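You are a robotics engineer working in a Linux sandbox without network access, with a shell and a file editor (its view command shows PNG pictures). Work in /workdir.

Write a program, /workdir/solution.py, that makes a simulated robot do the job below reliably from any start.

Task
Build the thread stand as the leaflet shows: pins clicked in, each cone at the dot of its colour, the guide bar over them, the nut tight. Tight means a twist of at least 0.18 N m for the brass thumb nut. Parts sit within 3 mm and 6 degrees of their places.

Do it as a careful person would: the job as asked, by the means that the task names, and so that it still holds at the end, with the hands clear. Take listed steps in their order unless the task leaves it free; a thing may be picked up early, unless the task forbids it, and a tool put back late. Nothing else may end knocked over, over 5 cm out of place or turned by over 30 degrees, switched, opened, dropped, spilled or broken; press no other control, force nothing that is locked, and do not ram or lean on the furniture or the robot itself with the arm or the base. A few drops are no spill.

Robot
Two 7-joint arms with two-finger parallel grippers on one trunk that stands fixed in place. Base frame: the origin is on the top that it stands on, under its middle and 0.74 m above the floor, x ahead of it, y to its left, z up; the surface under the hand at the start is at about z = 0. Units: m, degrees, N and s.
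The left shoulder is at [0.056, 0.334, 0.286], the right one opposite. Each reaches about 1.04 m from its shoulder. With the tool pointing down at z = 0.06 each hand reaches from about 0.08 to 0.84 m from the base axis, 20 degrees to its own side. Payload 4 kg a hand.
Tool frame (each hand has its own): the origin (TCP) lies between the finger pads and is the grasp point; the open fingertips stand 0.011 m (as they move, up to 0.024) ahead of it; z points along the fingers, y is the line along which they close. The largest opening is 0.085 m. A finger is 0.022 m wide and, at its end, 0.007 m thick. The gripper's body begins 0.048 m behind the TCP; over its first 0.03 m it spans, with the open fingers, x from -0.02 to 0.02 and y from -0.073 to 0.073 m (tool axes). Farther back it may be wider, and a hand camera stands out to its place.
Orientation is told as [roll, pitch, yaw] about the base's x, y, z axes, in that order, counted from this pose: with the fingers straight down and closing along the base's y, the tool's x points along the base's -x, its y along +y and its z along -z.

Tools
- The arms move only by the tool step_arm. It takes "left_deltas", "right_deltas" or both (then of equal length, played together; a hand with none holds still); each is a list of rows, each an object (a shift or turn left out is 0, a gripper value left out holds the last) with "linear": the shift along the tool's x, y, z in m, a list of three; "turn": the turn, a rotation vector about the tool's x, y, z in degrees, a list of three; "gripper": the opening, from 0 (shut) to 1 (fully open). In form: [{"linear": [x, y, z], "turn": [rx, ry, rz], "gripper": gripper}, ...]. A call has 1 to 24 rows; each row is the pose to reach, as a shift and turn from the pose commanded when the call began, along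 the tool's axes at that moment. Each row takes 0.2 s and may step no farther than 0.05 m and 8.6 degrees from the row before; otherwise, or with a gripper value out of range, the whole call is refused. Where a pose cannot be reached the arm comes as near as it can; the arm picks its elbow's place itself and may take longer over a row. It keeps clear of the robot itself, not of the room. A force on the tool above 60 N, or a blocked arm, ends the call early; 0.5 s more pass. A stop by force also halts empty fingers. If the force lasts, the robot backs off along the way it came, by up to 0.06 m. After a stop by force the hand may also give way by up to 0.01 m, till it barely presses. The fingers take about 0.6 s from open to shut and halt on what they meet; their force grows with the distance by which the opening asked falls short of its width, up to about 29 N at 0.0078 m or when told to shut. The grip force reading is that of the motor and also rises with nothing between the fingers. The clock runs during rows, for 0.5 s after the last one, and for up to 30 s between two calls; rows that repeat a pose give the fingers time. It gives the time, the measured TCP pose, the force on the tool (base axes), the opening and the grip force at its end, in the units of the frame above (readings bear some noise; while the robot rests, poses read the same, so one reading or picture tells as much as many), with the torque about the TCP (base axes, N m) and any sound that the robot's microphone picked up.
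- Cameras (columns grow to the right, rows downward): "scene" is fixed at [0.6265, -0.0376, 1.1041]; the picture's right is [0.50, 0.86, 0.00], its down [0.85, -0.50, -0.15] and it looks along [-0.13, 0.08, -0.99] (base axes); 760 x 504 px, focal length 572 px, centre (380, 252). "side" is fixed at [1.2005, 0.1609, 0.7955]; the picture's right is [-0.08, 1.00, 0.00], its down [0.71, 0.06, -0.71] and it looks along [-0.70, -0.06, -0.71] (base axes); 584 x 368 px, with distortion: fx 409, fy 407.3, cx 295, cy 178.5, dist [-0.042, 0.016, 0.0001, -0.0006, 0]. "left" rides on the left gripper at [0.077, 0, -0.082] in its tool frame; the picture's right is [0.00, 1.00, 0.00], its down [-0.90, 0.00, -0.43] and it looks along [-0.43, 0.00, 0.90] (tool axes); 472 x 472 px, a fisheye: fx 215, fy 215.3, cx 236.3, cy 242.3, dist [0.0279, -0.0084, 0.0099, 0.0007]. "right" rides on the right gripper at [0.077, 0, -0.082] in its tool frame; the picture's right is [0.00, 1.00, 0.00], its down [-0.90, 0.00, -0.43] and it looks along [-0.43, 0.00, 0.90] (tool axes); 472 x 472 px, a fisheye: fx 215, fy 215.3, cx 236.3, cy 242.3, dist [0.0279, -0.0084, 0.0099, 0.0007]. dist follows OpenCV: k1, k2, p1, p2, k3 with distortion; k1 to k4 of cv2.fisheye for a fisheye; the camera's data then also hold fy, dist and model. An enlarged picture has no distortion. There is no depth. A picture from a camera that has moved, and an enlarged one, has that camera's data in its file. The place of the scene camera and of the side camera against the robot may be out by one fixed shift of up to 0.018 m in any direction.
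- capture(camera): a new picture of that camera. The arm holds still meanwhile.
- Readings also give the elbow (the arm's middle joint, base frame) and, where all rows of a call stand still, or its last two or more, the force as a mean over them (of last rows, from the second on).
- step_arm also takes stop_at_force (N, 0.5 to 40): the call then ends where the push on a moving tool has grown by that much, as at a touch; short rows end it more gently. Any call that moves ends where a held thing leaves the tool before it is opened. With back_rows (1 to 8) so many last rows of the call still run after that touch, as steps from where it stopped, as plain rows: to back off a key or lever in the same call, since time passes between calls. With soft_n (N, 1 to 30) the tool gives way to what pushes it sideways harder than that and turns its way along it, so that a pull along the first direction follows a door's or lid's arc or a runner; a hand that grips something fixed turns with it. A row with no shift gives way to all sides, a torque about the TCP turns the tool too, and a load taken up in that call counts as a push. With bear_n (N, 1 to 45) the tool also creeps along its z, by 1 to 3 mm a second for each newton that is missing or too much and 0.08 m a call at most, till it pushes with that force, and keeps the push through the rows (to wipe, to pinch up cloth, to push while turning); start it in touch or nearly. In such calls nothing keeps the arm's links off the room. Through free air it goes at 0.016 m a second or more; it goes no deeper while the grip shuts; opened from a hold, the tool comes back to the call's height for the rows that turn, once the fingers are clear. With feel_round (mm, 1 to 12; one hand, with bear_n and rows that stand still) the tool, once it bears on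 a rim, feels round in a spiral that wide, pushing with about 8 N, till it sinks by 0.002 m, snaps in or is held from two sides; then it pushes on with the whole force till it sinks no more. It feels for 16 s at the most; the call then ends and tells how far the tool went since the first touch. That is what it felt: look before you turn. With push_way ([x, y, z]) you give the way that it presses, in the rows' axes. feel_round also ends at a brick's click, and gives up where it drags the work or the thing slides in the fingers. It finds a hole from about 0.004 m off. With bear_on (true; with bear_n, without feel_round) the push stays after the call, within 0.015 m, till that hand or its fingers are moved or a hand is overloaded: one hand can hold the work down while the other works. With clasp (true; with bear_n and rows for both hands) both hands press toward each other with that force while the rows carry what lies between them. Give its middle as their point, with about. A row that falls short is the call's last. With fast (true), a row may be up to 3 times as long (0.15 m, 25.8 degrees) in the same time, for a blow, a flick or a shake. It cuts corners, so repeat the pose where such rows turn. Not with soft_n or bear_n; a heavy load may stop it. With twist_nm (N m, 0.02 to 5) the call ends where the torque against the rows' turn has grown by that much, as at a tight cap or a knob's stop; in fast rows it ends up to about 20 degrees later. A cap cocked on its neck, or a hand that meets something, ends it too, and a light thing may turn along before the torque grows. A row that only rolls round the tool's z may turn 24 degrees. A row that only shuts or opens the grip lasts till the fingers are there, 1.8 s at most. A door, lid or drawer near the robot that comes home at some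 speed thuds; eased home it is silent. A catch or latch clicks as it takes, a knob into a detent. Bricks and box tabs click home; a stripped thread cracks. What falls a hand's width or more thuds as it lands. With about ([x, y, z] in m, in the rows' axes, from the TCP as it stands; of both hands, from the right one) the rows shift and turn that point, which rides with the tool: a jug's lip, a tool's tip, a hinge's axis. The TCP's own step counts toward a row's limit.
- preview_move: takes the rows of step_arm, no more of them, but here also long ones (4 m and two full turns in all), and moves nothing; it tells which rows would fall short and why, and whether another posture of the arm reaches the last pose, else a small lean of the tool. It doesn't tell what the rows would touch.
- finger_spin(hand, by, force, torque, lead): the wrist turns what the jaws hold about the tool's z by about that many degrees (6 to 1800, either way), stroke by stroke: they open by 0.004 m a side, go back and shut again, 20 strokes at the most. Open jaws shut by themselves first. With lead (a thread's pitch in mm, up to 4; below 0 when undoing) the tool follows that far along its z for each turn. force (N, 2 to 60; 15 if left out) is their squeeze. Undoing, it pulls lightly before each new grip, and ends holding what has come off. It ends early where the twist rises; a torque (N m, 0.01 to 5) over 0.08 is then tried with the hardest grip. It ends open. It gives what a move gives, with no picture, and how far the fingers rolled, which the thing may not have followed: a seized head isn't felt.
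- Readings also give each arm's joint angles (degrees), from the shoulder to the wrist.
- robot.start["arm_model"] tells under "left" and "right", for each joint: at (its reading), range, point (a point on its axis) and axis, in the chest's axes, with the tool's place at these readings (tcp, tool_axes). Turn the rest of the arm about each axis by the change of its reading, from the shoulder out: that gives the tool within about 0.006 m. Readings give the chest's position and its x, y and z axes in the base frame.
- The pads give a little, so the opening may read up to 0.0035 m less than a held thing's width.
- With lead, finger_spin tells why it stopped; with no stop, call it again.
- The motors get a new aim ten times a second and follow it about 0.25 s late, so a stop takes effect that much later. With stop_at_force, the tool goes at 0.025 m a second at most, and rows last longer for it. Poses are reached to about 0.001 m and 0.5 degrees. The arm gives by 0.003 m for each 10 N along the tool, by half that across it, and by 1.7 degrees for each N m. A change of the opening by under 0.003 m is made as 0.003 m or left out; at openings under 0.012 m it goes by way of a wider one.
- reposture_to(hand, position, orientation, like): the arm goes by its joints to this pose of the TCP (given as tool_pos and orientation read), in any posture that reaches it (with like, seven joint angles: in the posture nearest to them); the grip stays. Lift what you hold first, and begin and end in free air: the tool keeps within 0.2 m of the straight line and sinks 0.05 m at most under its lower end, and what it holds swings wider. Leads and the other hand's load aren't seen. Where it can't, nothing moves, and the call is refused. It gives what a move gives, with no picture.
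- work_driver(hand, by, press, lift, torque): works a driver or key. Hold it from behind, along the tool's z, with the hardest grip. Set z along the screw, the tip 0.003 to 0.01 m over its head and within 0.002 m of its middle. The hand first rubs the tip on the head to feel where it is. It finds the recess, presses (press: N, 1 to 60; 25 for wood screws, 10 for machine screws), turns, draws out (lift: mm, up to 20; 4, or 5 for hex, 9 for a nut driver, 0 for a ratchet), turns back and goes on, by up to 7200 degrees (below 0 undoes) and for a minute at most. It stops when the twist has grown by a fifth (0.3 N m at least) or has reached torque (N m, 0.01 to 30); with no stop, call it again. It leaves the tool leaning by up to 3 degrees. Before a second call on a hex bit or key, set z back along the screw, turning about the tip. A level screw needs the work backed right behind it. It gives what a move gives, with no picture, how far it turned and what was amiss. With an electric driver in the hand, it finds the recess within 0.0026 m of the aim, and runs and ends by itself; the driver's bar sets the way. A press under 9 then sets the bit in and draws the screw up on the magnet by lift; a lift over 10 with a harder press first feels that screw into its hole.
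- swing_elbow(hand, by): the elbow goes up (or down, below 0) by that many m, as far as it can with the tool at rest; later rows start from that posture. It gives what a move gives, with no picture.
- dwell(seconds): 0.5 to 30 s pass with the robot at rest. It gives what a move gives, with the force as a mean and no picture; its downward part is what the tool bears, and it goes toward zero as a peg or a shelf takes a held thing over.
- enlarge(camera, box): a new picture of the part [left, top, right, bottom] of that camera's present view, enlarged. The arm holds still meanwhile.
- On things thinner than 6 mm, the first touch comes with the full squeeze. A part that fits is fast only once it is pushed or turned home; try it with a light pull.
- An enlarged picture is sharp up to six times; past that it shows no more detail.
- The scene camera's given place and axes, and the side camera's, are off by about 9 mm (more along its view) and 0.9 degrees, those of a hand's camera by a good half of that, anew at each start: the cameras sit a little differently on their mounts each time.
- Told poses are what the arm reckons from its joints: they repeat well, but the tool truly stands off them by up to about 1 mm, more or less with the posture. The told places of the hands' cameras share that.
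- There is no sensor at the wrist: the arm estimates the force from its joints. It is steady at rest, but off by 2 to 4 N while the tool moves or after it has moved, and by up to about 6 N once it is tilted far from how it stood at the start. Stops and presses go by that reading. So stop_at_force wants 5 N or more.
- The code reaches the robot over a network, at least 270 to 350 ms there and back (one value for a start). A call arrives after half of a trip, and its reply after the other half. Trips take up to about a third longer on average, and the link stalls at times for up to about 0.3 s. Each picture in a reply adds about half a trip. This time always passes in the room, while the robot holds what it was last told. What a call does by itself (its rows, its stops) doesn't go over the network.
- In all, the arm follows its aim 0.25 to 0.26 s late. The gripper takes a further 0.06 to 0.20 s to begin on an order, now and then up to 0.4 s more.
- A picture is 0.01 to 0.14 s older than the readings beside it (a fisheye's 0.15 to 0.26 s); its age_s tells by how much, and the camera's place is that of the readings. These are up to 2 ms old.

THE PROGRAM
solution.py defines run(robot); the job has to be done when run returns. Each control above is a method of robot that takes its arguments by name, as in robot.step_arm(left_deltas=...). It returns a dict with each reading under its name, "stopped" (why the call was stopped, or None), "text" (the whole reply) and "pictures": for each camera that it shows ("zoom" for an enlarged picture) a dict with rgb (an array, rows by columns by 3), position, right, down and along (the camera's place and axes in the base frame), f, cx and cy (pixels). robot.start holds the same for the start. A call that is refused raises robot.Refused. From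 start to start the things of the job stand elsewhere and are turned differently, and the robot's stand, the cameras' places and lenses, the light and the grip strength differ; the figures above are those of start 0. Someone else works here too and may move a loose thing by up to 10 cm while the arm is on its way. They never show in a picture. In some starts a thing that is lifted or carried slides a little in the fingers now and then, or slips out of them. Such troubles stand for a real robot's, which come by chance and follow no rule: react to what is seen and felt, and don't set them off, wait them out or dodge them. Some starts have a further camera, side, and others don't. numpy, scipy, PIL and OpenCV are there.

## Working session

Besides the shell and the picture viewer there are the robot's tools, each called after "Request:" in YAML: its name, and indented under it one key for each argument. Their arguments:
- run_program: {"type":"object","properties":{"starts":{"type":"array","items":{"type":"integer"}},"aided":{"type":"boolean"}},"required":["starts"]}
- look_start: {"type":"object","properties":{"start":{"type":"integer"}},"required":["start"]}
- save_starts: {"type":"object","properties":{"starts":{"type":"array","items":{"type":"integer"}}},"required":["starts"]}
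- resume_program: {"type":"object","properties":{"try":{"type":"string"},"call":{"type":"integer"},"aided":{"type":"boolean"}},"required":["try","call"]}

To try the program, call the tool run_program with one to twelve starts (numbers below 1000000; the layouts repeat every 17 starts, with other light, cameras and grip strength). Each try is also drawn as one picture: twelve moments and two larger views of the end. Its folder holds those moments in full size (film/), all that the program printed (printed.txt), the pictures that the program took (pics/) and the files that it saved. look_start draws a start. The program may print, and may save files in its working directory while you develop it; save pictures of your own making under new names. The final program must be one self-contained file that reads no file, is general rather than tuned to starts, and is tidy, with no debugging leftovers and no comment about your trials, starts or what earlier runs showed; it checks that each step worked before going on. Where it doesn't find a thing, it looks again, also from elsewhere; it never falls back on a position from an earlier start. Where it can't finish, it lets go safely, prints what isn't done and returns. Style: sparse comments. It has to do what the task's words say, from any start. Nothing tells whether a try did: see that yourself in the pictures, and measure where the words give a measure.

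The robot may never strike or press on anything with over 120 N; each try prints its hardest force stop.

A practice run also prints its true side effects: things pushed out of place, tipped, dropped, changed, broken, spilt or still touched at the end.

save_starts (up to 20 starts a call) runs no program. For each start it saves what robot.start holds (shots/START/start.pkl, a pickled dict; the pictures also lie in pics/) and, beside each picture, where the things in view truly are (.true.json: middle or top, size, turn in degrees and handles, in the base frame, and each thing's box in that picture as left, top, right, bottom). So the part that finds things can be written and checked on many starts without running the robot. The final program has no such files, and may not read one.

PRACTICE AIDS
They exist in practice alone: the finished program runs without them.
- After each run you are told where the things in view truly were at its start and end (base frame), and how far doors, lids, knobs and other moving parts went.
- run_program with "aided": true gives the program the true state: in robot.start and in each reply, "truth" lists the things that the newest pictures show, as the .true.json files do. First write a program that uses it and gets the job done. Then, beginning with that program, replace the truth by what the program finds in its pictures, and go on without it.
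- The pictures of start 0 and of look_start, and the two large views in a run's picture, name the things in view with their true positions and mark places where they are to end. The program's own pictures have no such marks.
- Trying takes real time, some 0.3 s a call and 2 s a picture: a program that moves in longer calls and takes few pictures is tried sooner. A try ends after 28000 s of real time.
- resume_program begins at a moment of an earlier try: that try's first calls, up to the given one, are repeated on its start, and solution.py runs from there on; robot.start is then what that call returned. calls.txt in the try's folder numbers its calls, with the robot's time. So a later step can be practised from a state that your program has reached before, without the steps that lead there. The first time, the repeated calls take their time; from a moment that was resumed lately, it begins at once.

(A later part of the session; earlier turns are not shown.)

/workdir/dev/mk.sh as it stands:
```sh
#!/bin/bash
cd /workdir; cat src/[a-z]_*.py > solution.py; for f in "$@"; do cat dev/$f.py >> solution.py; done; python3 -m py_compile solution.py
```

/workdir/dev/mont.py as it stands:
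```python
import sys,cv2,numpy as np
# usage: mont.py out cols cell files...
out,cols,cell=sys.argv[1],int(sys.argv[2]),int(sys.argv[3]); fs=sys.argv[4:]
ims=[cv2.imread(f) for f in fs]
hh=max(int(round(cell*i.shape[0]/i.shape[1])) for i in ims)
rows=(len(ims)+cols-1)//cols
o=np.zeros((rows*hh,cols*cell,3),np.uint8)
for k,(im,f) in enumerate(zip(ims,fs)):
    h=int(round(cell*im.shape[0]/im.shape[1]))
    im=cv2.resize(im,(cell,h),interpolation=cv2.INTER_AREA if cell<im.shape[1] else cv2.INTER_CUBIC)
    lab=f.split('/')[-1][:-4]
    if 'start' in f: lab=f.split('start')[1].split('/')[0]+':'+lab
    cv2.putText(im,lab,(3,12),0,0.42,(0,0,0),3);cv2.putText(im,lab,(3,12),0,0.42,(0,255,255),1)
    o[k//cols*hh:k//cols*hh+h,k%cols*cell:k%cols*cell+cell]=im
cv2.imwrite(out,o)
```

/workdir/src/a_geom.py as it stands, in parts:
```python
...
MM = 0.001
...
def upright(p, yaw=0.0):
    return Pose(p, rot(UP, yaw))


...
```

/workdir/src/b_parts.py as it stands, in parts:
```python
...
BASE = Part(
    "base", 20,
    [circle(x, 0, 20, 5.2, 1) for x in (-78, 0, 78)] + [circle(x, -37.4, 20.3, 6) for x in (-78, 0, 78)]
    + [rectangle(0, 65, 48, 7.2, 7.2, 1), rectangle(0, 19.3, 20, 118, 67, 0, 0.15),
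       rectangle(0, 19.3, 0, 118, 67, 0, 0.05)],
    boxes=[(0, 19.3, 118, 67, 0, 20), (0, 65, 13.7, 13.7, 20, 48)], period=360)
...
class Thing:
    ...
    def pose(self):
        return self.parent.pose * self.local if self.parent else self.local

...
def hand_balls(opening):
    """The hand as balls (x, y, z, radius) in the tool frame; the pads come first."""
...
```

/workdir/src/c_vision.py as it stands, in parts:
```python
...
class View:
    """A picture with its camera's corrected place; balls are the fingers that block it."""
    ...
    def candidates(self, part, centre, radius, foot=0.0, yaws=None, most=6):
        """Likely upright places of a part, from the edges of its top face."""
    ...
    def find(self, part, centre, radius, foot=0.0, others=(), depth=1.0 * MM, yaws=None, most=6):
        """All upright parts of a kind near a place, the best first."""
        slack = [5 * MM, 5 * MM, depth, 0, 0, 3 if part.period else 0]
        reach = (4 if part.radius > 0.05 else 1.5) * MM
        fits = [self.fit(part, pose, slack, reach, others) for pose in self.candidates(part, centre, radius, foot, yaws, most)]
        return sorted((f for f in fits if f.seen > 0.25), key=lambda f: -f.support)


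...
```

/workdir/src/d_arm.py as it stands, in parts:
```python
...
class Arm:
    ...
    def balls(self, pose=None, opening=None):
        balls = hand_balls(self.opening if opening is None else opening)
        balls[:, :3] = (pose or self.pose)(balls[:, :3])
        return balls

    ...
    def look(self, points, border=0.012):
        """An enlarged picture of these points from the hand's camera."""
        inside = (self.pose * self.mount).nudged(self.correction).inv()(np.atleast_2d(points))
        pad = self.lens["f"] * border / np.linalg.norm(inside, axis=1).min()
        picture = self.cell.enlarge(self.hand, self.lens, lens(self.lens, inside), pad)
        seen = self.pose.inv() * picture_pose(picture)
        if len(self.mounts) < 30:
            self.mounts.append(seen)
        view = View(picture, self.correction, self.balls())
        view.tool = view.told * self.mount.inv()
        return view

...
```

View /workdir/tmp/m.png

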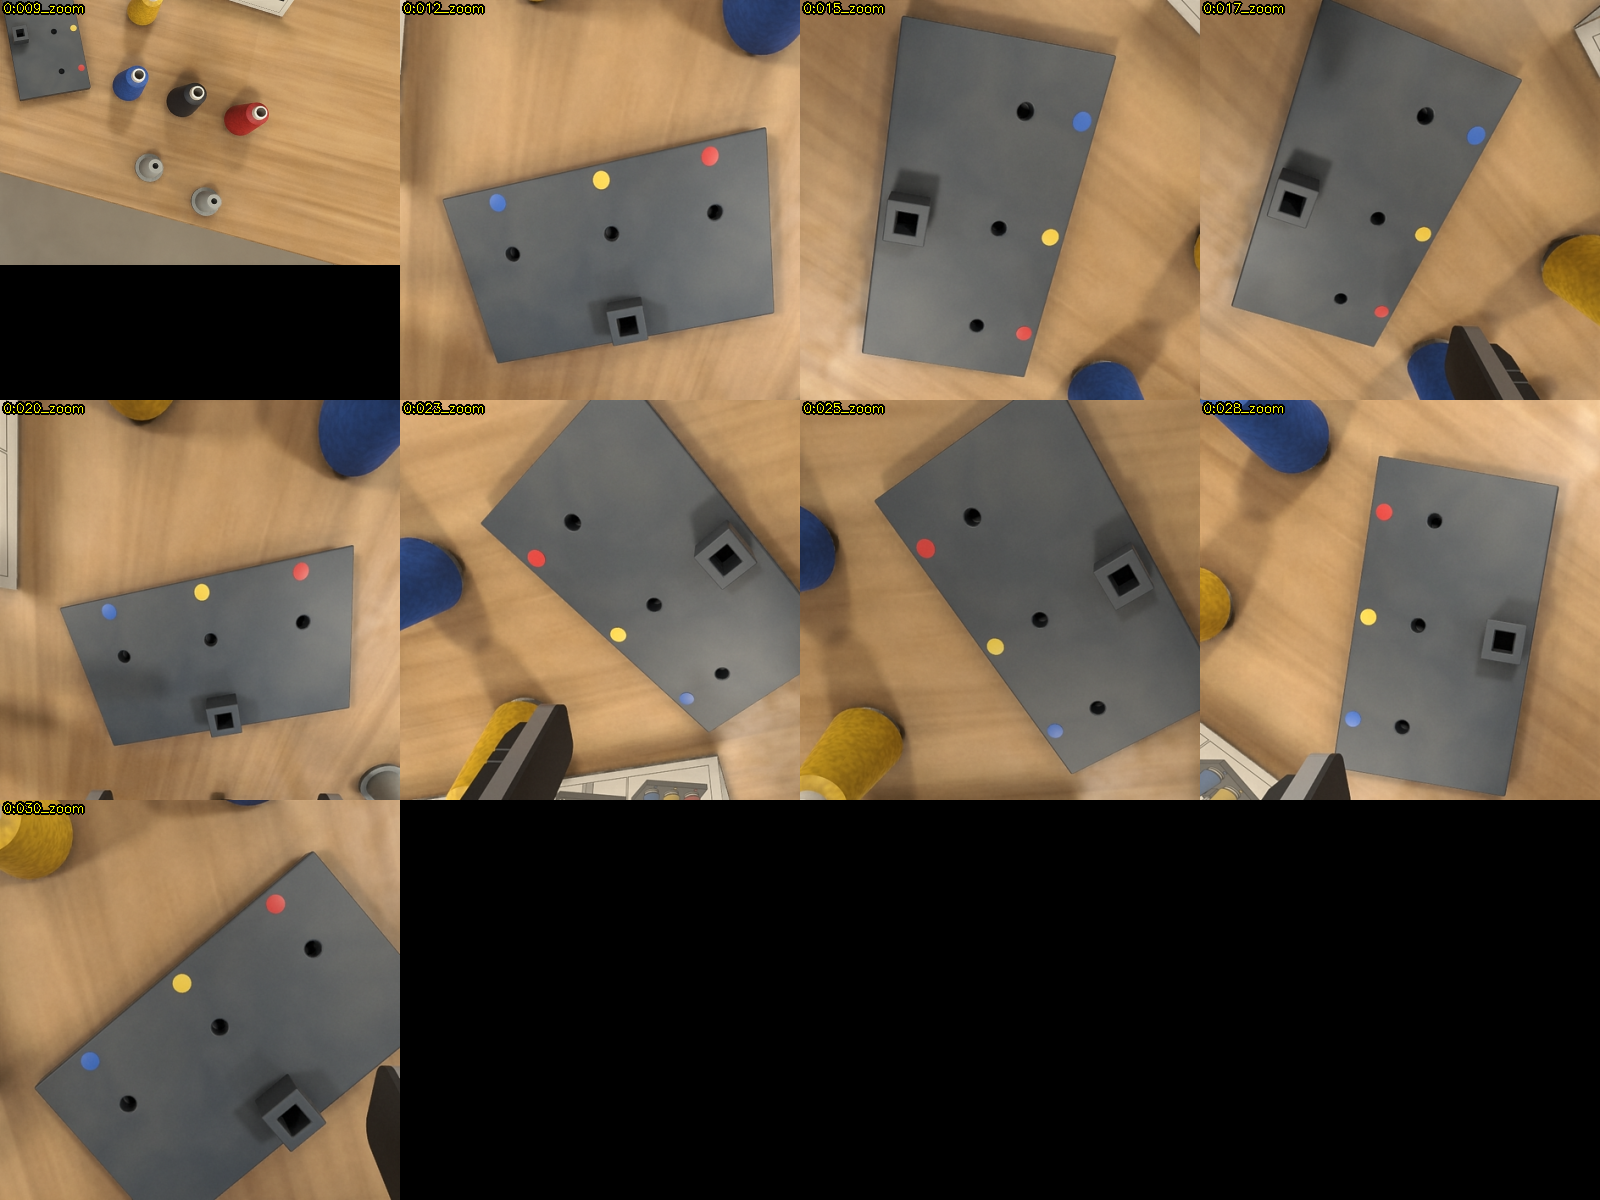

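```bash
cd /workdir && cat dev/off.py; cat > tmp/t2.py <<'EOF'
import sys; sys.path.insert(0,'/workdir/dev')
exec(open('/workdir/dev/off.py').read())
import json
from PIL import Image
def load(p):
    d=json.load(open(p+'.json')); d['rgb']=np.array(Image.open(p+'.png').convert('RGB')); return d
base=upright([.38088,.21122,0],159.826)
for n in (12,15,17,20,23,25,28,30):
    v=View(load(f'/workdir/runs/008_start0/pics/{n:03d}_zoom'))
    yaws=base.yaw+np.arange(-5,6,2.5)
    cs=v.candidates(BASE,base.p,.045,0,yaws,2)
    print(n,[(c.p/MM,c.yaw) for c in cs])
    for f in v.find(BASE,base.p,.045,0,[],8*MM,yaws,most=2): print('   ',f.pose.p/MM,f.pose.yaw,f.support,f.seen)
EOF
python3 tmp/t2.py
```

```text
import sys,json,time,glob
for f in ('a_geom','b_parts','c_vision'): exec(open(f'/workdir/src/{f}.py').read())
sys.path.insert(0,'/workdir/tmp')
def load(f):
    d=json.load(open(f[:-4]+'.json')); d['rgb']=cv2.imread(f)[...,::-1].copy(); return d
def draw(im,v,part,pose,col=(0,255,0),others=(),s=1):
    e=part.edges_from(pose.inv()(v.camera.p)); P=pose(e[:,:3]); fr=v.free(P,Thing(part,pose),others)
    for u in v.project(P[fr]): cv2.circle(im,(int((u[0]*s-.5)*16),int((u[1]*s-.5)*16)),10,col,-1,cv2.LINE_AA,4)
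12 [(array([378.83767045, 201.00835223,   0.        ]), 159.826)]
    [378.83654934 200.70010333   3.29696285] 159.78943618709692 0.9964953271028038 0.9692028985507246
15 [(array([384.75950648, 213.15975324,   0.        ]), 159.826)]
    [384.35112136 212.55136962   4.53150729] 159.76093276231705 0.9582945013979496 0.9719202898550725
17 [(array([385.51155364, 212.76385121,   0.        ]), 159.826)]
    [383.66083819 211.76756615   4.49991314] 159.62618198840255 0.8902638337613822 0.9698822463768115
20 [(array([377.41584776, 200.82754329,   0.        ]), 159.826)]
    [377.72234823 201.55098408   3.3935184 ] 159.79016867032513 0.9742990654205608 0.9692028985507246
23 [(array([371.02318396, 213.19136321,   0.        ]), 159.826)]
    [371.30151084 212.59117963   2.46323781] 159.43403858232082 0.7994810096720925 0.9599184782608696
25 [(array([369.71507274, 211.22      ,   0.        ]), 159.826)]
    [369.28110924 210.67220424   1.8560939 ] 159.72345271670608 0.8838466964495649 0.9630887681159421
28 [(array([370.78693311, 205.16415987,   0.        ]), 159.826)]
    [370.41810712 206.07962466  -0.38568301] 159.47135429370772 0.9965051258154707 0.9719202898550725
30 [(array([372.1447253, 202.4847253,   0.       ]), 159.826)]
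    [372.31809921 202.50908016   0.79169208] 159.46673379630658 0.9729857819905213 0.9556159420289855
```

```bash
cd /workdir && python3 - <<'EOF'
s=open('src/d_arm.py').read()
s=s.replace("""        view = View(picture, self.correction, self.balls())
""","""        fingers = self.balls()[hand_balls(self.opening)[:, 2] > -0.08]
        view = View(picture, self.correction, fingers)
""")
open('src/d_arm.py','w').write(s)
EOF
dev/mk.sh debug x1
```

```text
(no output)
```

Request:
run_program:
  starts: [0]

```text
start 0: the program ran to its end; ended at 231 s after 102 calls; force stops 0; side effects: none; picture: runs/009_start0/film.png
truly, at the start (base frame, m): thread stand base middle [0.371, 0.191, 0.024], turned 160.0 degrees; cone holder middle [0.467, -0.033, 0.025], turned -41.0 degrees; red thread cone middle [0.694, 0.425, 0.053], turned 64.0 degrees; cone holder middle [0.687, 0.234, 0.025], turned 174.0 degrees; yellow thread cone middle [0.424, 0.378, 0.053], turned 50.0 degrees; cone holder middle [0.791, 0.291, 0.025], turned 64.0 degrees; blue thread cone middle [0.536, 0.278, 0.053], turned 39.0 degrees; square mast middle [0.363, -0.12, 0.127], turned 40.0 degrees; thread guide bar middle [0.224, -0.007, 0.019], turned 55.0 degrees; spool pin middle [0.25, -0.215, 0.051], turned 40.0 degrees; spool pin middle [0.286, -0.185, 0.051], turned 40.0 degrees; spool pin middle [0.322, -0.154, 0.051], turned 40.0 degrees; brass thumb nut middle [0.414, -0.073, 0.008], turned -39.0 degrees; pin block middle [0.308, -0.167, 0.013], turned 40.0 degrees; wooden rest middle [0.23, -0.012, 0.007], turned 55.0 degrees; black thread cone middle [0.612, 0.35, 0.053], turned 45.0 degrees
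truly, at the end (base frame, m): thread stand base middle [0.371, 0.191, 0.024], turned 160.0 degrees; cone holder middle [0.467, -0.033, 0.025], turned -41.0 degrees; red thread cone middle [0.694, 0.425, 0.053], turned 64.0 degrees; cone holder middle [0.687, 0.234, 0.025], turned 174.0 degrees; yellow thread cone middle [0.424, 0.378, 0.053], turned 50.0 degrees; cone holder middle [0.791, 0.291, 0.025], turned 64.0 degrees; blue thread cone middle [0.536, 0.278, 0.053], turned 39.0 degrees; square mast middle [0.363, -0.121, 0.127], turned 40.0 degrees; thread guide bar middle [0.224, -0.007, 0.019], turned 55.0 degrees; spool pin middle [0.451, 0.183, 0.051], turned 43.0 degrees; spool pin middle [0.378, 0.209, 0.051], turned 49.0 degrees; spool pin middle [0.305, 0.235, 0.051], turned 40.0 degrees; brass thumb nut middle [0.414, -0.073, 0.008], turned -39.0 degrees; wooden rest middle [0.23, -0.012, 0.007], turned 55.0 degrees; thread stand leaflet middle [0.345, 0.538, 0.133], turned 42.0 degrees; black thread cone middle [0.612, 0.35, 0.053], turned 45.0 degrees
```

```bash
cd /workdir && sed -n '15,200p' runs/009_start0/log.txt | cut -c1-420; ls runs/009_start0
```

```text
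  c 7 step_arm r 24  [0.3604, 0.1678, 0.2898] [-0.2, -0.2, -121.1] F [-0.2, -1.2, 0.1] T [0.19, 0.05, 0.1] o 0.0851 0.1 j3 -49.8 j7 -18.0 
  c 9 step_arm r 18  [0.3584, 0.1675, 0.2907] [0.2, -0.1, -10.9] F [-0.9, -0.2, -0.7] T [-0.14, -0.21, 0.02] o 0.0851 0.1 j3 -69.5 j7 84.7 
  c 11 step_arm r 6  [0.358, 0.1675, 0.1848] [-0.3, 0.0, -0.8] F [-1.4, -0.2, 0.4] T [0.09, -0.12, 0.13] o 0.0851 0.0 j3 -69.1 j7 88.4 
  c 13 step_arm r 20  [0.3578, 0.1676, 0.1855] [0.1, 0.4, -120.9] F [0.0, -0.3, -0.5] T [-0.05, -0.06, 0.11] o 0.0851 0.0 j3 -46.5 j7 -22.0 
  c 15 step_arm r 20  [0.3576, 0.1678, 0.1847] [0.1, 0.0, 118.8] F [-0.5, -0.9, -0.8] T [0.1, -0.08, 0.14] o 0.0851 0.0 j3 -18.5 j7 -129.0 
  c 17 step_arm r 6  [0.3579, 0.1671, 0.29] [0.2, 0.0, 129.2] F [0.0, -1.0, -1.5] T [0.11, 0.07, 0.09] o 0.0851 0.1 j3 -22.2 j7 -117.8 
  c 19 step_arm r 10  [0.325, 0.15, 0.2454] [-0.1, 22.0, 169.4] F [1.7, 0.9, -1.2] T [-0.19, 0.14, 0.15] o 0.0851 0.0 j3 -22.3 j7 -100.8 
  c 21 step_arm r 9  [0.3946, 0.2474, 0.2445] [0.1, 21.9, -151.3] F [-1.0, -1.8, -1.0] T [0.13, -0.17, 0.09] o 0.0851 0.1 j3 -32.7 j7 -57.6 
22 63s calibrated right [-0.41 -5.88  0.9 ] [ 0.21 -0.59 -0.81] [377.31 208.72  -0.31] 160.285 7 [[-0.06  0.    0.23 -0.2  -0.07  0.61]
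 [-0.07  0.2   0.25 -0.3  -0.13 -0.61]
 [ 0.19 -0.12 -0.11 -0.37 -0.03 -1.86]
 [-0.08 -0.12  0.08 -0.03  0.29  0.53]
 [ 0.01  0.04 -0.29  0.82 -0.34  1.24]
 [ 0.09 -0.05 -0.17 -0.04 -0.17 -0.45]
 [-0.07  0.05  0.02  0.13  0.42  0.51]]
  c 23 swing_elb r 0 {'by': 0.3} [0.3943, 0.2476, 0.245] [0.0, 22.0, -151.4] F [-0.5, -1.9, -1.4] T [0.16, -0.05, 0.22] o 0.0851 0.0 j3 -9.2 j7 -47.6 ['right hand out of reach, approached as far as the arm can: row 1']
  c 24 step_arm r 24  [0.248, -0.2135, 0.1543] [0.0, -0.1, -5.3] F [-0.6, 0.1, 0.7] T [-0.15, -0.14, 0.09] o 0.03 0.2 j3 -73.1 j7 121.1 
25 72s block [ 308.26 -166.51   -0.88] 39.912 0.887 0.692
26 72s pin [ 0.1  -0.06 -0.06] 0.245 0.942 0.612 [0.58 0.6  0.42 6.77 6.64 0.  ]
  c 27 step_arm r 4  [0.2497, -0.2145, 0.0928] [0.0, 0.0, -5.3] F [0.0, -0.3, -0.1] T [0.08, 0.06, 0.06] o 0.03 0.2 j3 -51.3 j7 100.4 
  c 28 step_arm r 2  [0.2508, -0.2147, 0.083] [0.0, 0.0, -5.3] F [-0.5, -0.2, 0.8] T [0.03, 0.02, 0.13] o 0.03 0.2 j3 -47.6 j7 97.2 
  c 29 step_arm r 2  [0.2509, -0.2146, 0.0831] [0.0, 0.0, -5.3] F [-0.5, -0.3, 0.8] T [0.04, 0.02, 0.14] o 0.03 0.1 j3 -47.6 j7 97.2 
  c 30 step_arm r 2  [0.2509, -0.2146, 0.0831] [0.0, 0.0, -5.8] F [-0.5, -0.4, 0.8] T [0.04, -0.01, 0.18] o 0.03 0.1 j3 -47.4 j7 96.8 
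  c 31 step_arm r 2  [0.25, -0.2144, 0.0831] [0.0, 0.0, -5.3] F [0.1, -0.3, 0.2] T [-0.01, 0.05, 0.08] o 0.03 0.1 j3 -47.5 j7 96.9 
  c 32 step_arm r 2  [0.2494, -0.2152, 0.0831] [0.0, 0.0, -5.3] F [0.3, 1.0, 0.1] T [-0.1, 0.1, 0.11] o 0.0099 28.7 j3 -47.5 j7 97.0 
  c 33 step_arm r 5  [0.25, -0.2147, 0.1335] [0.0, 0.0, -5.3] F [-0.2, 0.3, -2.5] T [-0.19, 0.0, 0.12] o 0.0099 28.9 j3 -65.7 j7 114.2 
  c 34 step_arm r 24  [0.4505, 0.1998, 0.1554] [0.1, 0.0, -5.2] F [-0.2, -1.3, -1.2] T [0.18, 0.03, 0.14] o 0.0099 28.8 j3 -128.4 j7 140.7 
  c 35 step_arm r 3  [0.4517, 0.1995, 0.1264] [0.0, 0.1, -5.2] F [-0.5, 0.0, 1.2] T [-0.1, -0.11, 0.14] o 0.0099 28.5 j3 -128.6 j7 141.9 
36 91s base [ 0.39  0.65 -0.4 ] 160.33 0.853 0.935 [0.07 0.07 0.16 0.   0.   0.98]
37 91s held [-1.38  0.65 78.04] [-1.46  0.04 77.98] [ 69.03 165.79   0.16] 1.0 0.412 [ 0.36  0.35  0.98 12.97 11.86  0.  ]
  c 38 step_arm r 3  [0.45, 0.1828, 0.1027] [0.1, 0.1, -5.2] F [-0.4, 1.5, -0.1] T [-0.27, -0.06, 0.08] o 0.0099 29.2 j3 -128.4 j7 145.6 
  c 39 step_arm r 2  [0.449, 0.1834, 0.1007] [0.0, 0.1, -5.3] F [0.0, 0.4, -0.1] T [-0.07, 0.06, 0.21] o 0.0099 28.4 j3 -128.5 j7 145.6 
  c 40 step_arm r 2  [0.4506, 0.1834, 0.101] [0.1, 0.1, -5.3] F [-0.7, 0.6, -0.8] T [-0.1, -0.05, 0.08] o 0.0099 29.3 j3 -128.5 j7 145.5 
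  c 41 step_arm r 2  [0.4493, 0.1832, 0.102] [0.1, 0.1, -5.3] F [0.4, -0.2, -1.3] T [-0.02, 0.07, 0.14] o 0.0099 28.8 j3 -128.4 j7 145.6 
  c 43 step_arm r 12 {'stop_at_force': 8} [0.45, 0.1835, 0.0877] [-0.3, 0.2, -5.3] F [-0.3, 0.4, -0.5] T [-0.04, -0.05, 0.1] o 0.0099 28.9 j3 -128.6 j7 145.6 ["stopped in row 11 (right hand): the force on the tool changed by as much as was asked; the commanded pose now lies on the row's line, as far along as the tool got"]
43 101s depth [ 0.41  0.61 -9.98]
  c 44 step_arm r 3 {'bear_n': 15, 'feel_round': 3, 'push_way': [-0.003490651415223732, 0.005235931932136121, 0.9999801999887296]} [0.4487, 0.1836, 0.0837] [0.0, -0.1, -5.2] F [-0.1, -0.9, 6.4] T [0.09, -0.15, 0.14] o 0.0099 28.8 j3 -127.8 j7 146.5 ['the right tool went since the first touch: [-0.0013, -0.0004, -0.0039]']
44 119s depth [ -0.44   1.08 -13.97]
  c 45 step_arm r 8 {'bear_n': 30, 'push_way': [0.0017453283658983088, -1.3552527156068805e-20, 0.9999984769132877]} [0.4511, 0.1836, 0.0692] [-0.3, -0.3, -6.3] F [-1.5, -5.4, 21.5] T [-0.29, 0.0, 0.16] o 0.0099 28.4 j3 -127.8 j7 145.5 ['heard: snap']
45 121s depth [  2.18   0.62 -28.46]
  c 47 step_arm r 2  [0.451, 0.1835, 0.0691] [-0.3, -0.3, -6.3] F [-0.1, -0.2, 0.6] T [-0.05, -0.05, 0.18] o 0.0296 0.0 j3 -127.7 j7 145.5 
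  c 48 step_arm r 3  [0.4479, 0.1829, 0.1135] [-0.4, 0.2, -6.3] F [-0.4, 0.0, -0.5] T [-0.09, -0.02, 0.23] o 0.0296 0.1 j3 -126.7 j7 144.2 
49 125s after [  1.85   0.08 -27.25] 0.835 0.66
  c 50 swing_elb r 0 {'by': 0.3} [0.4475, 0.1832, 0.1133] [-0.4, 0.2, -6.3] F [0.4, -0.3, -0.7] T [0.01, 0.18, 0.21] o 0.0296 0.0 j3 -161.5 j7 131.1 ['right hand out of reach, approached as far as the arm can: row 1']
  c 51 step_arm r 21  [0.2883, -0.1857, 0.1525] [-0.1, -0.2, -5.2] F [-0.2, -1.1, 0.2] T [-0.03, -0.01, 0.14] o 0.0296 0.0 j3 -133.8 j7 162.9 
52 133s block [ 308.49 -166.32   -0.99] 39.984 0.894 0.714
53 133s pin [-0.02 -0.12 -0.12] 0.231 0.923 0.612 [0.59 0.57 0.42 6.5  6.71 0.  ]
  c 54 step_arm r 3  [0.2864, -0.1839, 0.0926] [0.0, 0.1, -4.8] F [-0.4, -0.5, 0.9] T [0.02, 0.05, 0.23] o 0.0296 0.0 j3 -145.1 j7 174.7 
  c 55 step_arm r 2  [0.2865, -0.1843, 0.0829] [0.0, 0.0, -4.8] F [0.2, 0.1, 1.2] T [-0.07, 0.04, 0.16] o 0.0296 0.1 j3 -147.5 j7 176.4 
  c 56 step_arm r 2  [0.2864, -0.1843, 0.0829] [0.0, 0.0, -5.3] F [-0.4, -0.3, 1.1] T [-0.01, -0.02, 0.1] o 0.0296 0.1 j3 -147.4 j7 176.0 
  c 57 step_arm r 2  [0.2875, -0.1847, 0.0829] [0.0, 0.0, -5.3] F [-1.1, -0.4, 1.1] T [0.01, -0.24, 0.07] o 0.0296 0.1 j3 -147.4 j7 176.2 
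  c 58 step_arm r 2  [0.2865, -0.1846, 0.083] [0.0, 0.0, -4.8] F [0.5, -1.2, 0.3] T [0.18, 0.05, 0.04] o 0.0296 0.0 j3 -147.6 j7 176.4 
  c 59 step_arm r 2  [0.2866, -0.1846, 0.083] [0.0, 0.0, -4.8] F [0.5, -1.2, 0.4] T [0.18, 0.05, 0.04] o 0.0099 29.0 j3 -147.6 j7 176.4 
  c 60 step_arm r 5  [0.2865, -0.1844, 0.1335] [0.1, 0.0, -4.8] F [0.0, -0.4, -2.2] T [0.0, 0.04, 0.14] o 0.0099 28.7 j3 -139.2 j7 165.6 
  c 61 step_arm r 23  [0.38, 0.2264, 0.1264] [0.1, 0.2, -4.8] F [-0.1, -0.3, 1.3] T [0.0, 0.04, 0.1] o 0.0099 28.8 j3 -148.9 j7 130.7 
62 150s base [-0.17 -0.24 -0.33] 160.149 0.718 0.701 [0.08 0.07 0.18 0.   0.   1.1 ]
63 150s held [-0.39  0.2  78.1 ] [-0.49 -0.01 77.72] [ 68.42 166.07   0.2 ] 0.972 0.424 [ 0.35  0.35  0.97 10.45 11.02  0.  ]
  c 64 step_arm r 3  [0.378, 0.2102, 0.1018] [0.1, 0.1, -4.8] F [-0.3, 0.1, -0.8] T [-0.04, -0.11, 0.1] o 0.0099 28.7 j3 -148.7 j7 133.2 
  c 65 step_arm r 2  [0.3769, 0.2096, 0.1001] [0.1, 0.1, -4.8] F [-0.3, -0.6, -0.3] T [-0.07, -0.05, 0.09] o 0.0099 28.7 j3 -148.6 j7 133.3 
  c 66 step_arm r 2  [0.3777, 0.2102, 0.1008] [0.0, 0.2, -4.8] F [-0.9, -1.3, -1.2] T [0.09, -0.07, 0.25] o 0.0099 28.7 j3 -148.6 j7 133.2 
  c 67 step_arm r 2  [0.3771, 0.2095, 0.101] [0.1, 0.1, -4.8] F [-0.2, 0.3, -0.7] T [-0.07, -0.06, 0.25] o 0.0099 29.0 j3 -148.6 j7 133.3 
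  c 69 step_arm r 12 {'stop_at_force': 8} [0.3773, 0.2093, 0.0872] [0.1, 0.1, -4.8] F [0.3, -0.4, 0.0] T [-0.03, -0.24, 0.25] o 0.0099 28.7 j3 -148.5 j7 133.8 ["stopped in row 11 (right hand): the force on the tool changed by as much as was asked; the commanded pose now lies on the row's line, as far along as the tool got"]
69 160s depth [-0.03  0.03 -9.81]
  c 70 step_arm r 3 {'bear_n': 15, 'feel_round': 3, 'push_way': [-0.001745328365898309, -0.001745325707611866, 0.9999969538288952]} [0.3771, 0.2094, 0.0822] [-0.1, -0.9, -4.4] F [-0.3, -0.7, -0.5] T [-0.3, -0.04, 0.14] o 0.0099 28.7 j3 -146.3 j7 134.6 ['the right tool went since the first touch: [-0.0003, -0.0002, -0.0051]', 'heard: snap', 'stopped in row 3 (right hand): it sank and bears again, or is held from two s
70 177s depth [  1.1   -0.25 -14.79]
  c 71 step_arm r 8 {'bear_n': 30, 'push_way': [0.015707317311820675, 0.0017451130490691207, 0.9998751095828478]} [0.3796, 0.2096, 0.0719] [-0.2, -1.1, -4.4] F [-3.5, -7.8, 24.5] T [-0.48, 0.05, 0.22] o 0.0099 28.5 j3 -146.2 j7 134.9 
71 179s depth [  3.86  -0.2  -25.08]
  c 73 step_arm r 2  [0.3794, 0.2093, 0.0718] [-0.2, -1.2, -4.4] F [-0.7, -0.2, 0.7] T [-0.06, -0.12, 0.17] o 0.0296 0.1 j3 -146.0 j7 135.0 
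  c 74 step_arm r 3  [0.3769, 0.2089, 0.1152] [0.0, -0.7, -4.4] F [-1.2, -0.5, -0.9] T [0.06, -0.19, 0.01] o 0.0296 0.1 j3 -144.9 j7 134.4 
75 183s after [  3.68  -0.61 -24.03] 1.558 0.615
  c 76 swing_elb r 0 {'by': 0.3} [0.3773, 0.2094, 0.116] [0.0, -0.7, -4.4] F [0.4, -0.6, -1.2] T [0.02, -0.07, 0.12] o 0.0296 0.0 j3 -162.2 j7 126.5 ['right hand out of reach, approached as far as the arm can: row 1']
  c 77 step_arm r 20  [0.3229, -0.1542, 0.1532] [-0.1, -12.2, -4.9] F [-0.2, -0.9, 1.1] T [0.05, -0.02, 0.06] o 0.0296 0.0 j3 -134.1 j7 146.2 
78 191s block [ 306.5  -167.64   -0.75] 39.972 0.858 0.768
79 191s pin [ 1.52  1.06 -0.11] 0.338 0.962 0.612 [0.62 0.62 0.4  6.86 6.88 0.  ]
  c 80 step_arm r 4  [0.3219, -0.1545, 0.0934] [-0.2, -12.2, -4.9] F [0.6, -0.1, 0.1] T [-0.09, 0.06, 0.11] o 0.0296 0.2 j3 -145.3 j7 157.1 
  c 81 step_arm r 2  [0.3224, -0.1545, 0.0832] [0.1, -11.7, -5.4] F [-0.1, 0.3, 1.2] T [-0.11, 0.04, 0.21] o 0.0296 0.0 j3 -148.8 j7 159.0 
  c 82 step_arm r 2  [0.3222, -0.1538, 0.0835] [-0.1, -12.2, -4.9] F [0.2, -0.7, 0.4] T [0.1, 0.07, 0.13] o 0.0296 0.0 j3 -148.2 j7 158.6 
  c 83 step_arm r 2  [0.3219, -0.1543, 0.0828] [0.1, -11.7, -5.0] F [-0.2, -0.5, 0.1] T [0.06, 0.03, 0.07] o 0.0296 0.0 j3 -149.2 j7 159.4 
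  c 84 step_arm r 2  [0.3222, -0.1544, 0.0829] [-0.1, -12.2, -4.9] F [-0.8, -0.6, 0.3] T [0.07, -0.14, 0.09] o 0.0296 0.0 j3 -148.4 j7 158.8 
  c 85 step_arm r 2  [0.3222, -0.1543, 0.0829] [-0.1, -12.2, -4.9] F [-0.7, -0.4, 0.4] T [0.07, -0.14, 0.09] o 0.0099 28.6 j3 -148.4 j7 158.8 
  c 86 step_arm r 6  [0.3225, -0.155, 0.1337] [-0.1, -12.2, -4.9] F [0.7, -0.1, -2.0] T [-0.05, -0.02, 0.11] o 0.0099 29.2 j3 -136.1 j7 150.7 
  c 87 step_arm r 21  [0.3053, 0.2546, 0.1276] [0.2, -12.1, -4.9] F [-0.3, 0.1, 0.2] T [-0.12, 0.02, 0.19] o 0.0099 28.9 j3 -145.8 j7 116.9 
88 208s base [ 0.69 -0.64 -1.1 ] 160.067 0.504 0.514 [0.17 0.09 0.2  0.   0.   1.36]
89 208s held [16.05  0.09 76.09] [15.62 -0.05 75.8 ] [ -64.42 -155.97    6.87] 0.971 0.412 [ 0.4   0.4   0.82 12.78 12.77  0.  ]
  c 90 step_arm r 3  [0.3046, 0.2362, 0.1] [0.2, -12.1, -4.9] F [0.6, 0.3, -2.2] T [-0.21, -0.03, -0.03] o 0.0099 28.8 j3 -145.7 j7 118.5 
  c 91 step_arm r 2  [0.3046, 0.2363, 0.0981] [0.2, -12.1, -4.9] F [0.2, 0.7, -1.6] T [-0.22, -0.05, 0.04] o 0.0099 28.5 j3 -145.8 j7 118.5 
  c 92 step_arm r 2  [0.3043, 0.2376, 0.0997] [0.2, -12.1, -4.9] F [0.3, -0.4, -1.3] T [0.12, 0.16, 0.13] o 0.0099 28.7 j3 -145.7 j7 118.4 
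  c 93 step_arm r 2  [0.3043, 0.2376, 0.0997] [0.2, -12.1, -4.9] F [0.4, -0.5, -1.4] T [0.14, 0.15, 0.13] o 0.0099 29.2 j3 -145.7 j7 118.4 
  c 95 step_arm r 12 {'stop_at_force': 8} [0.3046, 0.2367, 0.0964] [0.2, -12.1, -4.9] F [0.2, -0.2, 0.9] T [-0.05, 0.11, 0.12] o 0.0099 28.8 j3 -145.6 j7 118.5 ["stopped in row 6 (right hand): the force on the tool changed by as much as was asked; the commanded pose now lies on the row's line, as far along as the tool got"]
95 217s depth [1.06 1.25 0.06]
  c 96 step_arm r 3 {'bear_n': 15, 'feel_round': 3, 'push_way': [0.20961856290382178, -0.0034131004391734707, 0.977777279768521]} [0.3042, 0.2344, 0.082] [0.8, -12.4, -4.9] F [-0.4, 0.1, 3.1] T [0.01, -0.13, 0.14] o 0.0099 28.9 j3 -145.4 j7 119.2 ['the right tool went since the first touch: [-0.0001, -0.0026, -0.0143]', 'heard: snap', 'stopped in row 3 (right hand): it sank and bears again, or is held from two sides;
96 222s depth [  1.13  -0.3  -14.33]
  c 97 step_arm r 8 {'bear_n': 30, 'push_way': [0.21473532716706317, -0.01363647448234554, 0.976577076236252]} [0.3057, 0.235, 0.0749] [0.6, -12.5, -4.9] F [-2.5, -7.5, 24.3] T [-0.41, 0.07, 0.17] o 0.0099 28.6 j3 -145.3 j7 119.2 
97 224s depth [  2.75   0.03 -21.43]
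  c 99 step_arm r 2  [0.3055, 0.2346, 0.0748] [0.5, -12.6, -4.9] F [-0.4, -0.3, 0.2] T [0.09, -0.15, 0.18] o 0.0296 0.2 j3 -145.2 j7 119.2 
  c 100 step_arm r 3  [0.3043, 0.2341, 0.1194] [0.7, -12.1, -4.9] F [-0.1, -0.8, -1.8] T [0.19, -0.14, 0.06] o 0.0296 0.1 j3 -144.0 j7 119.4 
101 228s after [  2.35  -0.79 -20.17] 0.586 0.63
  c 102 swing_elb r 0 {'by': 0.3} [0.3045, 0.2345, 0.1193] [0.8, -12.1, -5.0] F [-0.1, 0.1, -0.9] T [-0.04, 0.03, 0.04] o 0.0296 0.1 j3 -160.5 j7 109.9 ['right hand out of reach, approached as far as the arm can: row 1']
calls.txt
film
film.png
log.txt
pics
printed.txt
solution.py
v025_blk.png
v026_pin.png
v036_base.png
v037_held.png
v042_over.png
v046_in.png
v049_after.png
v052_blk.png
v053_pin.png
v062_base.png
v063_held.png
v068_over.png
v072_in.png
v075_after.png
v078_blk.png
v079_pin.png
v088_base.png
v089_held.png
v094_over.png
v098_in.png
v101_after.png
```

```bash
cd /workdir && python3 dev/mont.py tmp/m.png 4 400 runs/009_start0/v0{25,26,36,37,42,46,49,62,78,88,94,101}_*.png; sed -n '44,50p' runs/009_start0/calls.txt | cut -c1-500
```

```text
44 118.8 s step_arm
45 121.3 s step_arm
46 121.6 s enlarge
47 123.7 s step_arm
48 125.2 s step_arm
49 125.5 s enlarge
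50 127.9 s swing_elbow[ WARN:0@0.069] global loadsave.cpp:275 findDecoder imread_('runs/009_start0/v0101_*.png'): can't open/read file: check file path/integrity
Traceback (most recent call last):
  File "/workdir/dev/mont.py", line 5, in <module>
    hh=max(int(round(cell*i.shape[0]/i.shape[1])) for i in ims)
  File "/workdir/dev/mont.py", line 5, in <genexpr>
    hh=max(int(round(cell*i.shape[0]/i.shape[1])) for i in ims)
                          ^^^^^^^
AttributeError: 'NoneType' object has no attribute 'shape'
```

View /workdir/tmp/m.png

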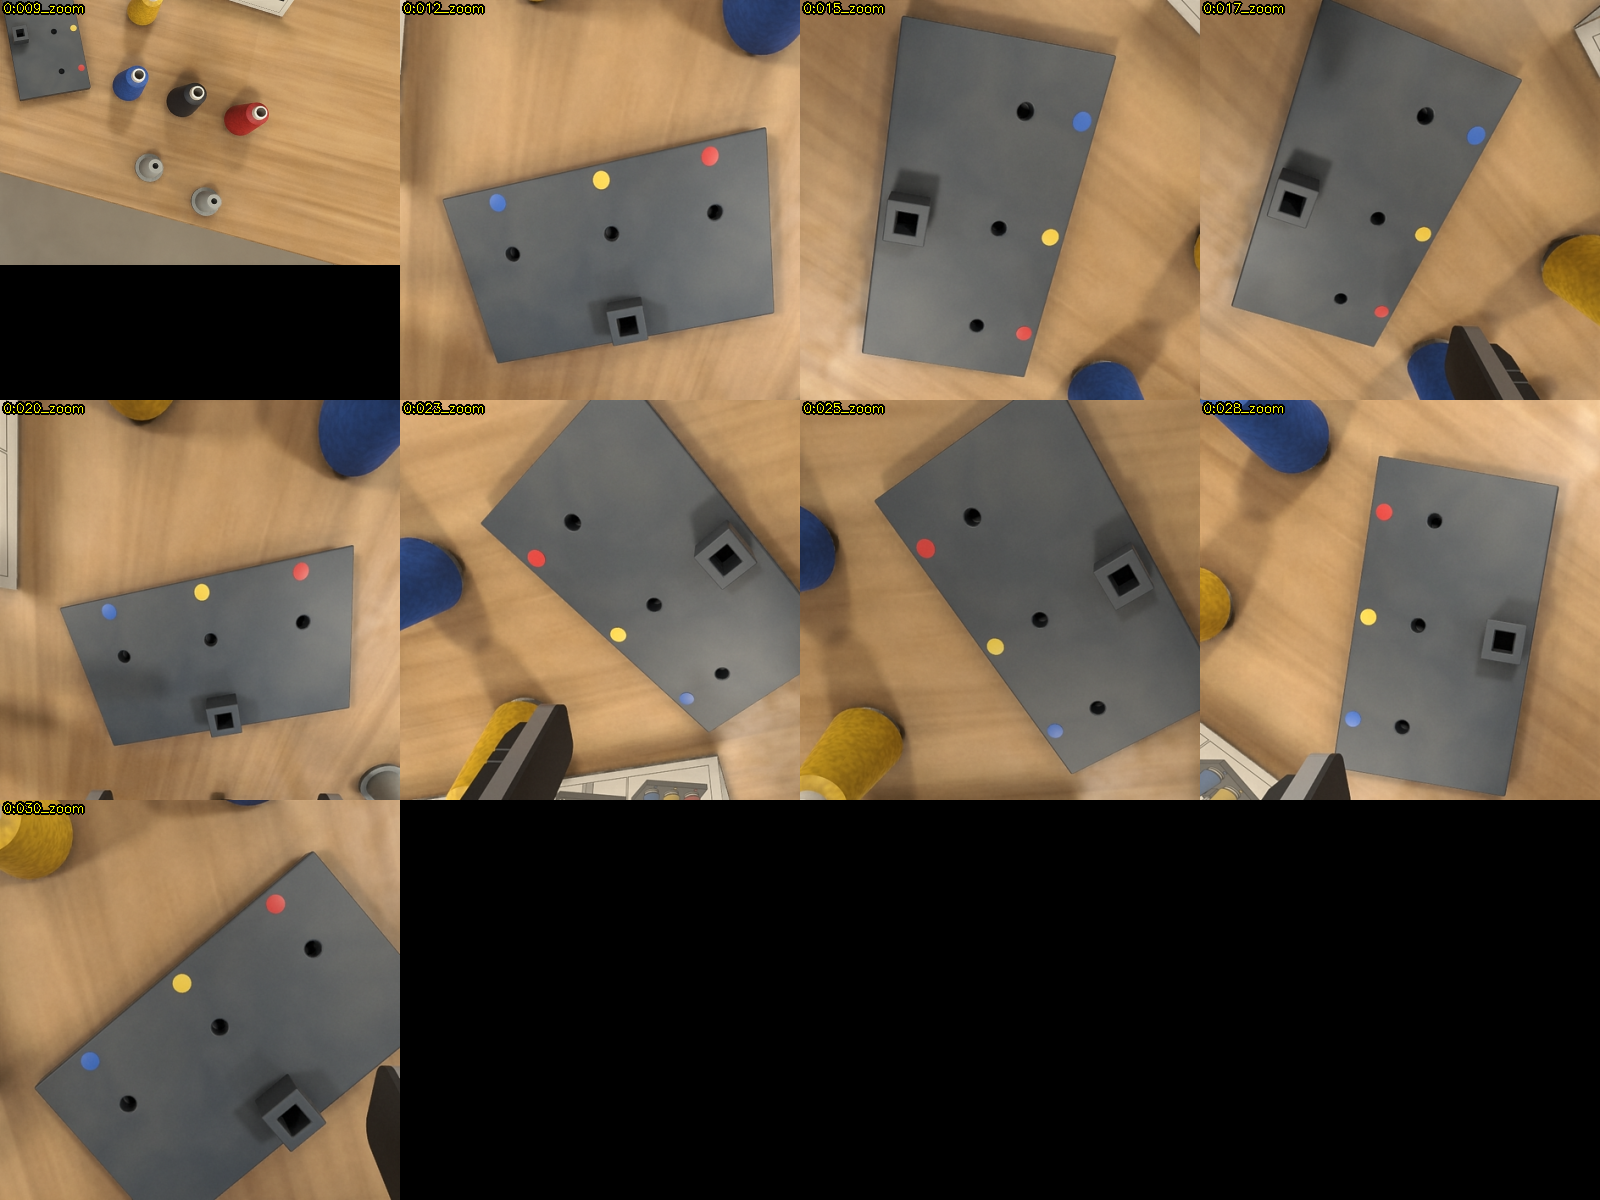

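```bash
cd /workdir && python3 dev/mont.py tmp/m.png 4 400 runs/009_start0/v{025,026,036,037,042,046,049,062,078,088,094,101}_*.png
```

```text
(no output)
```

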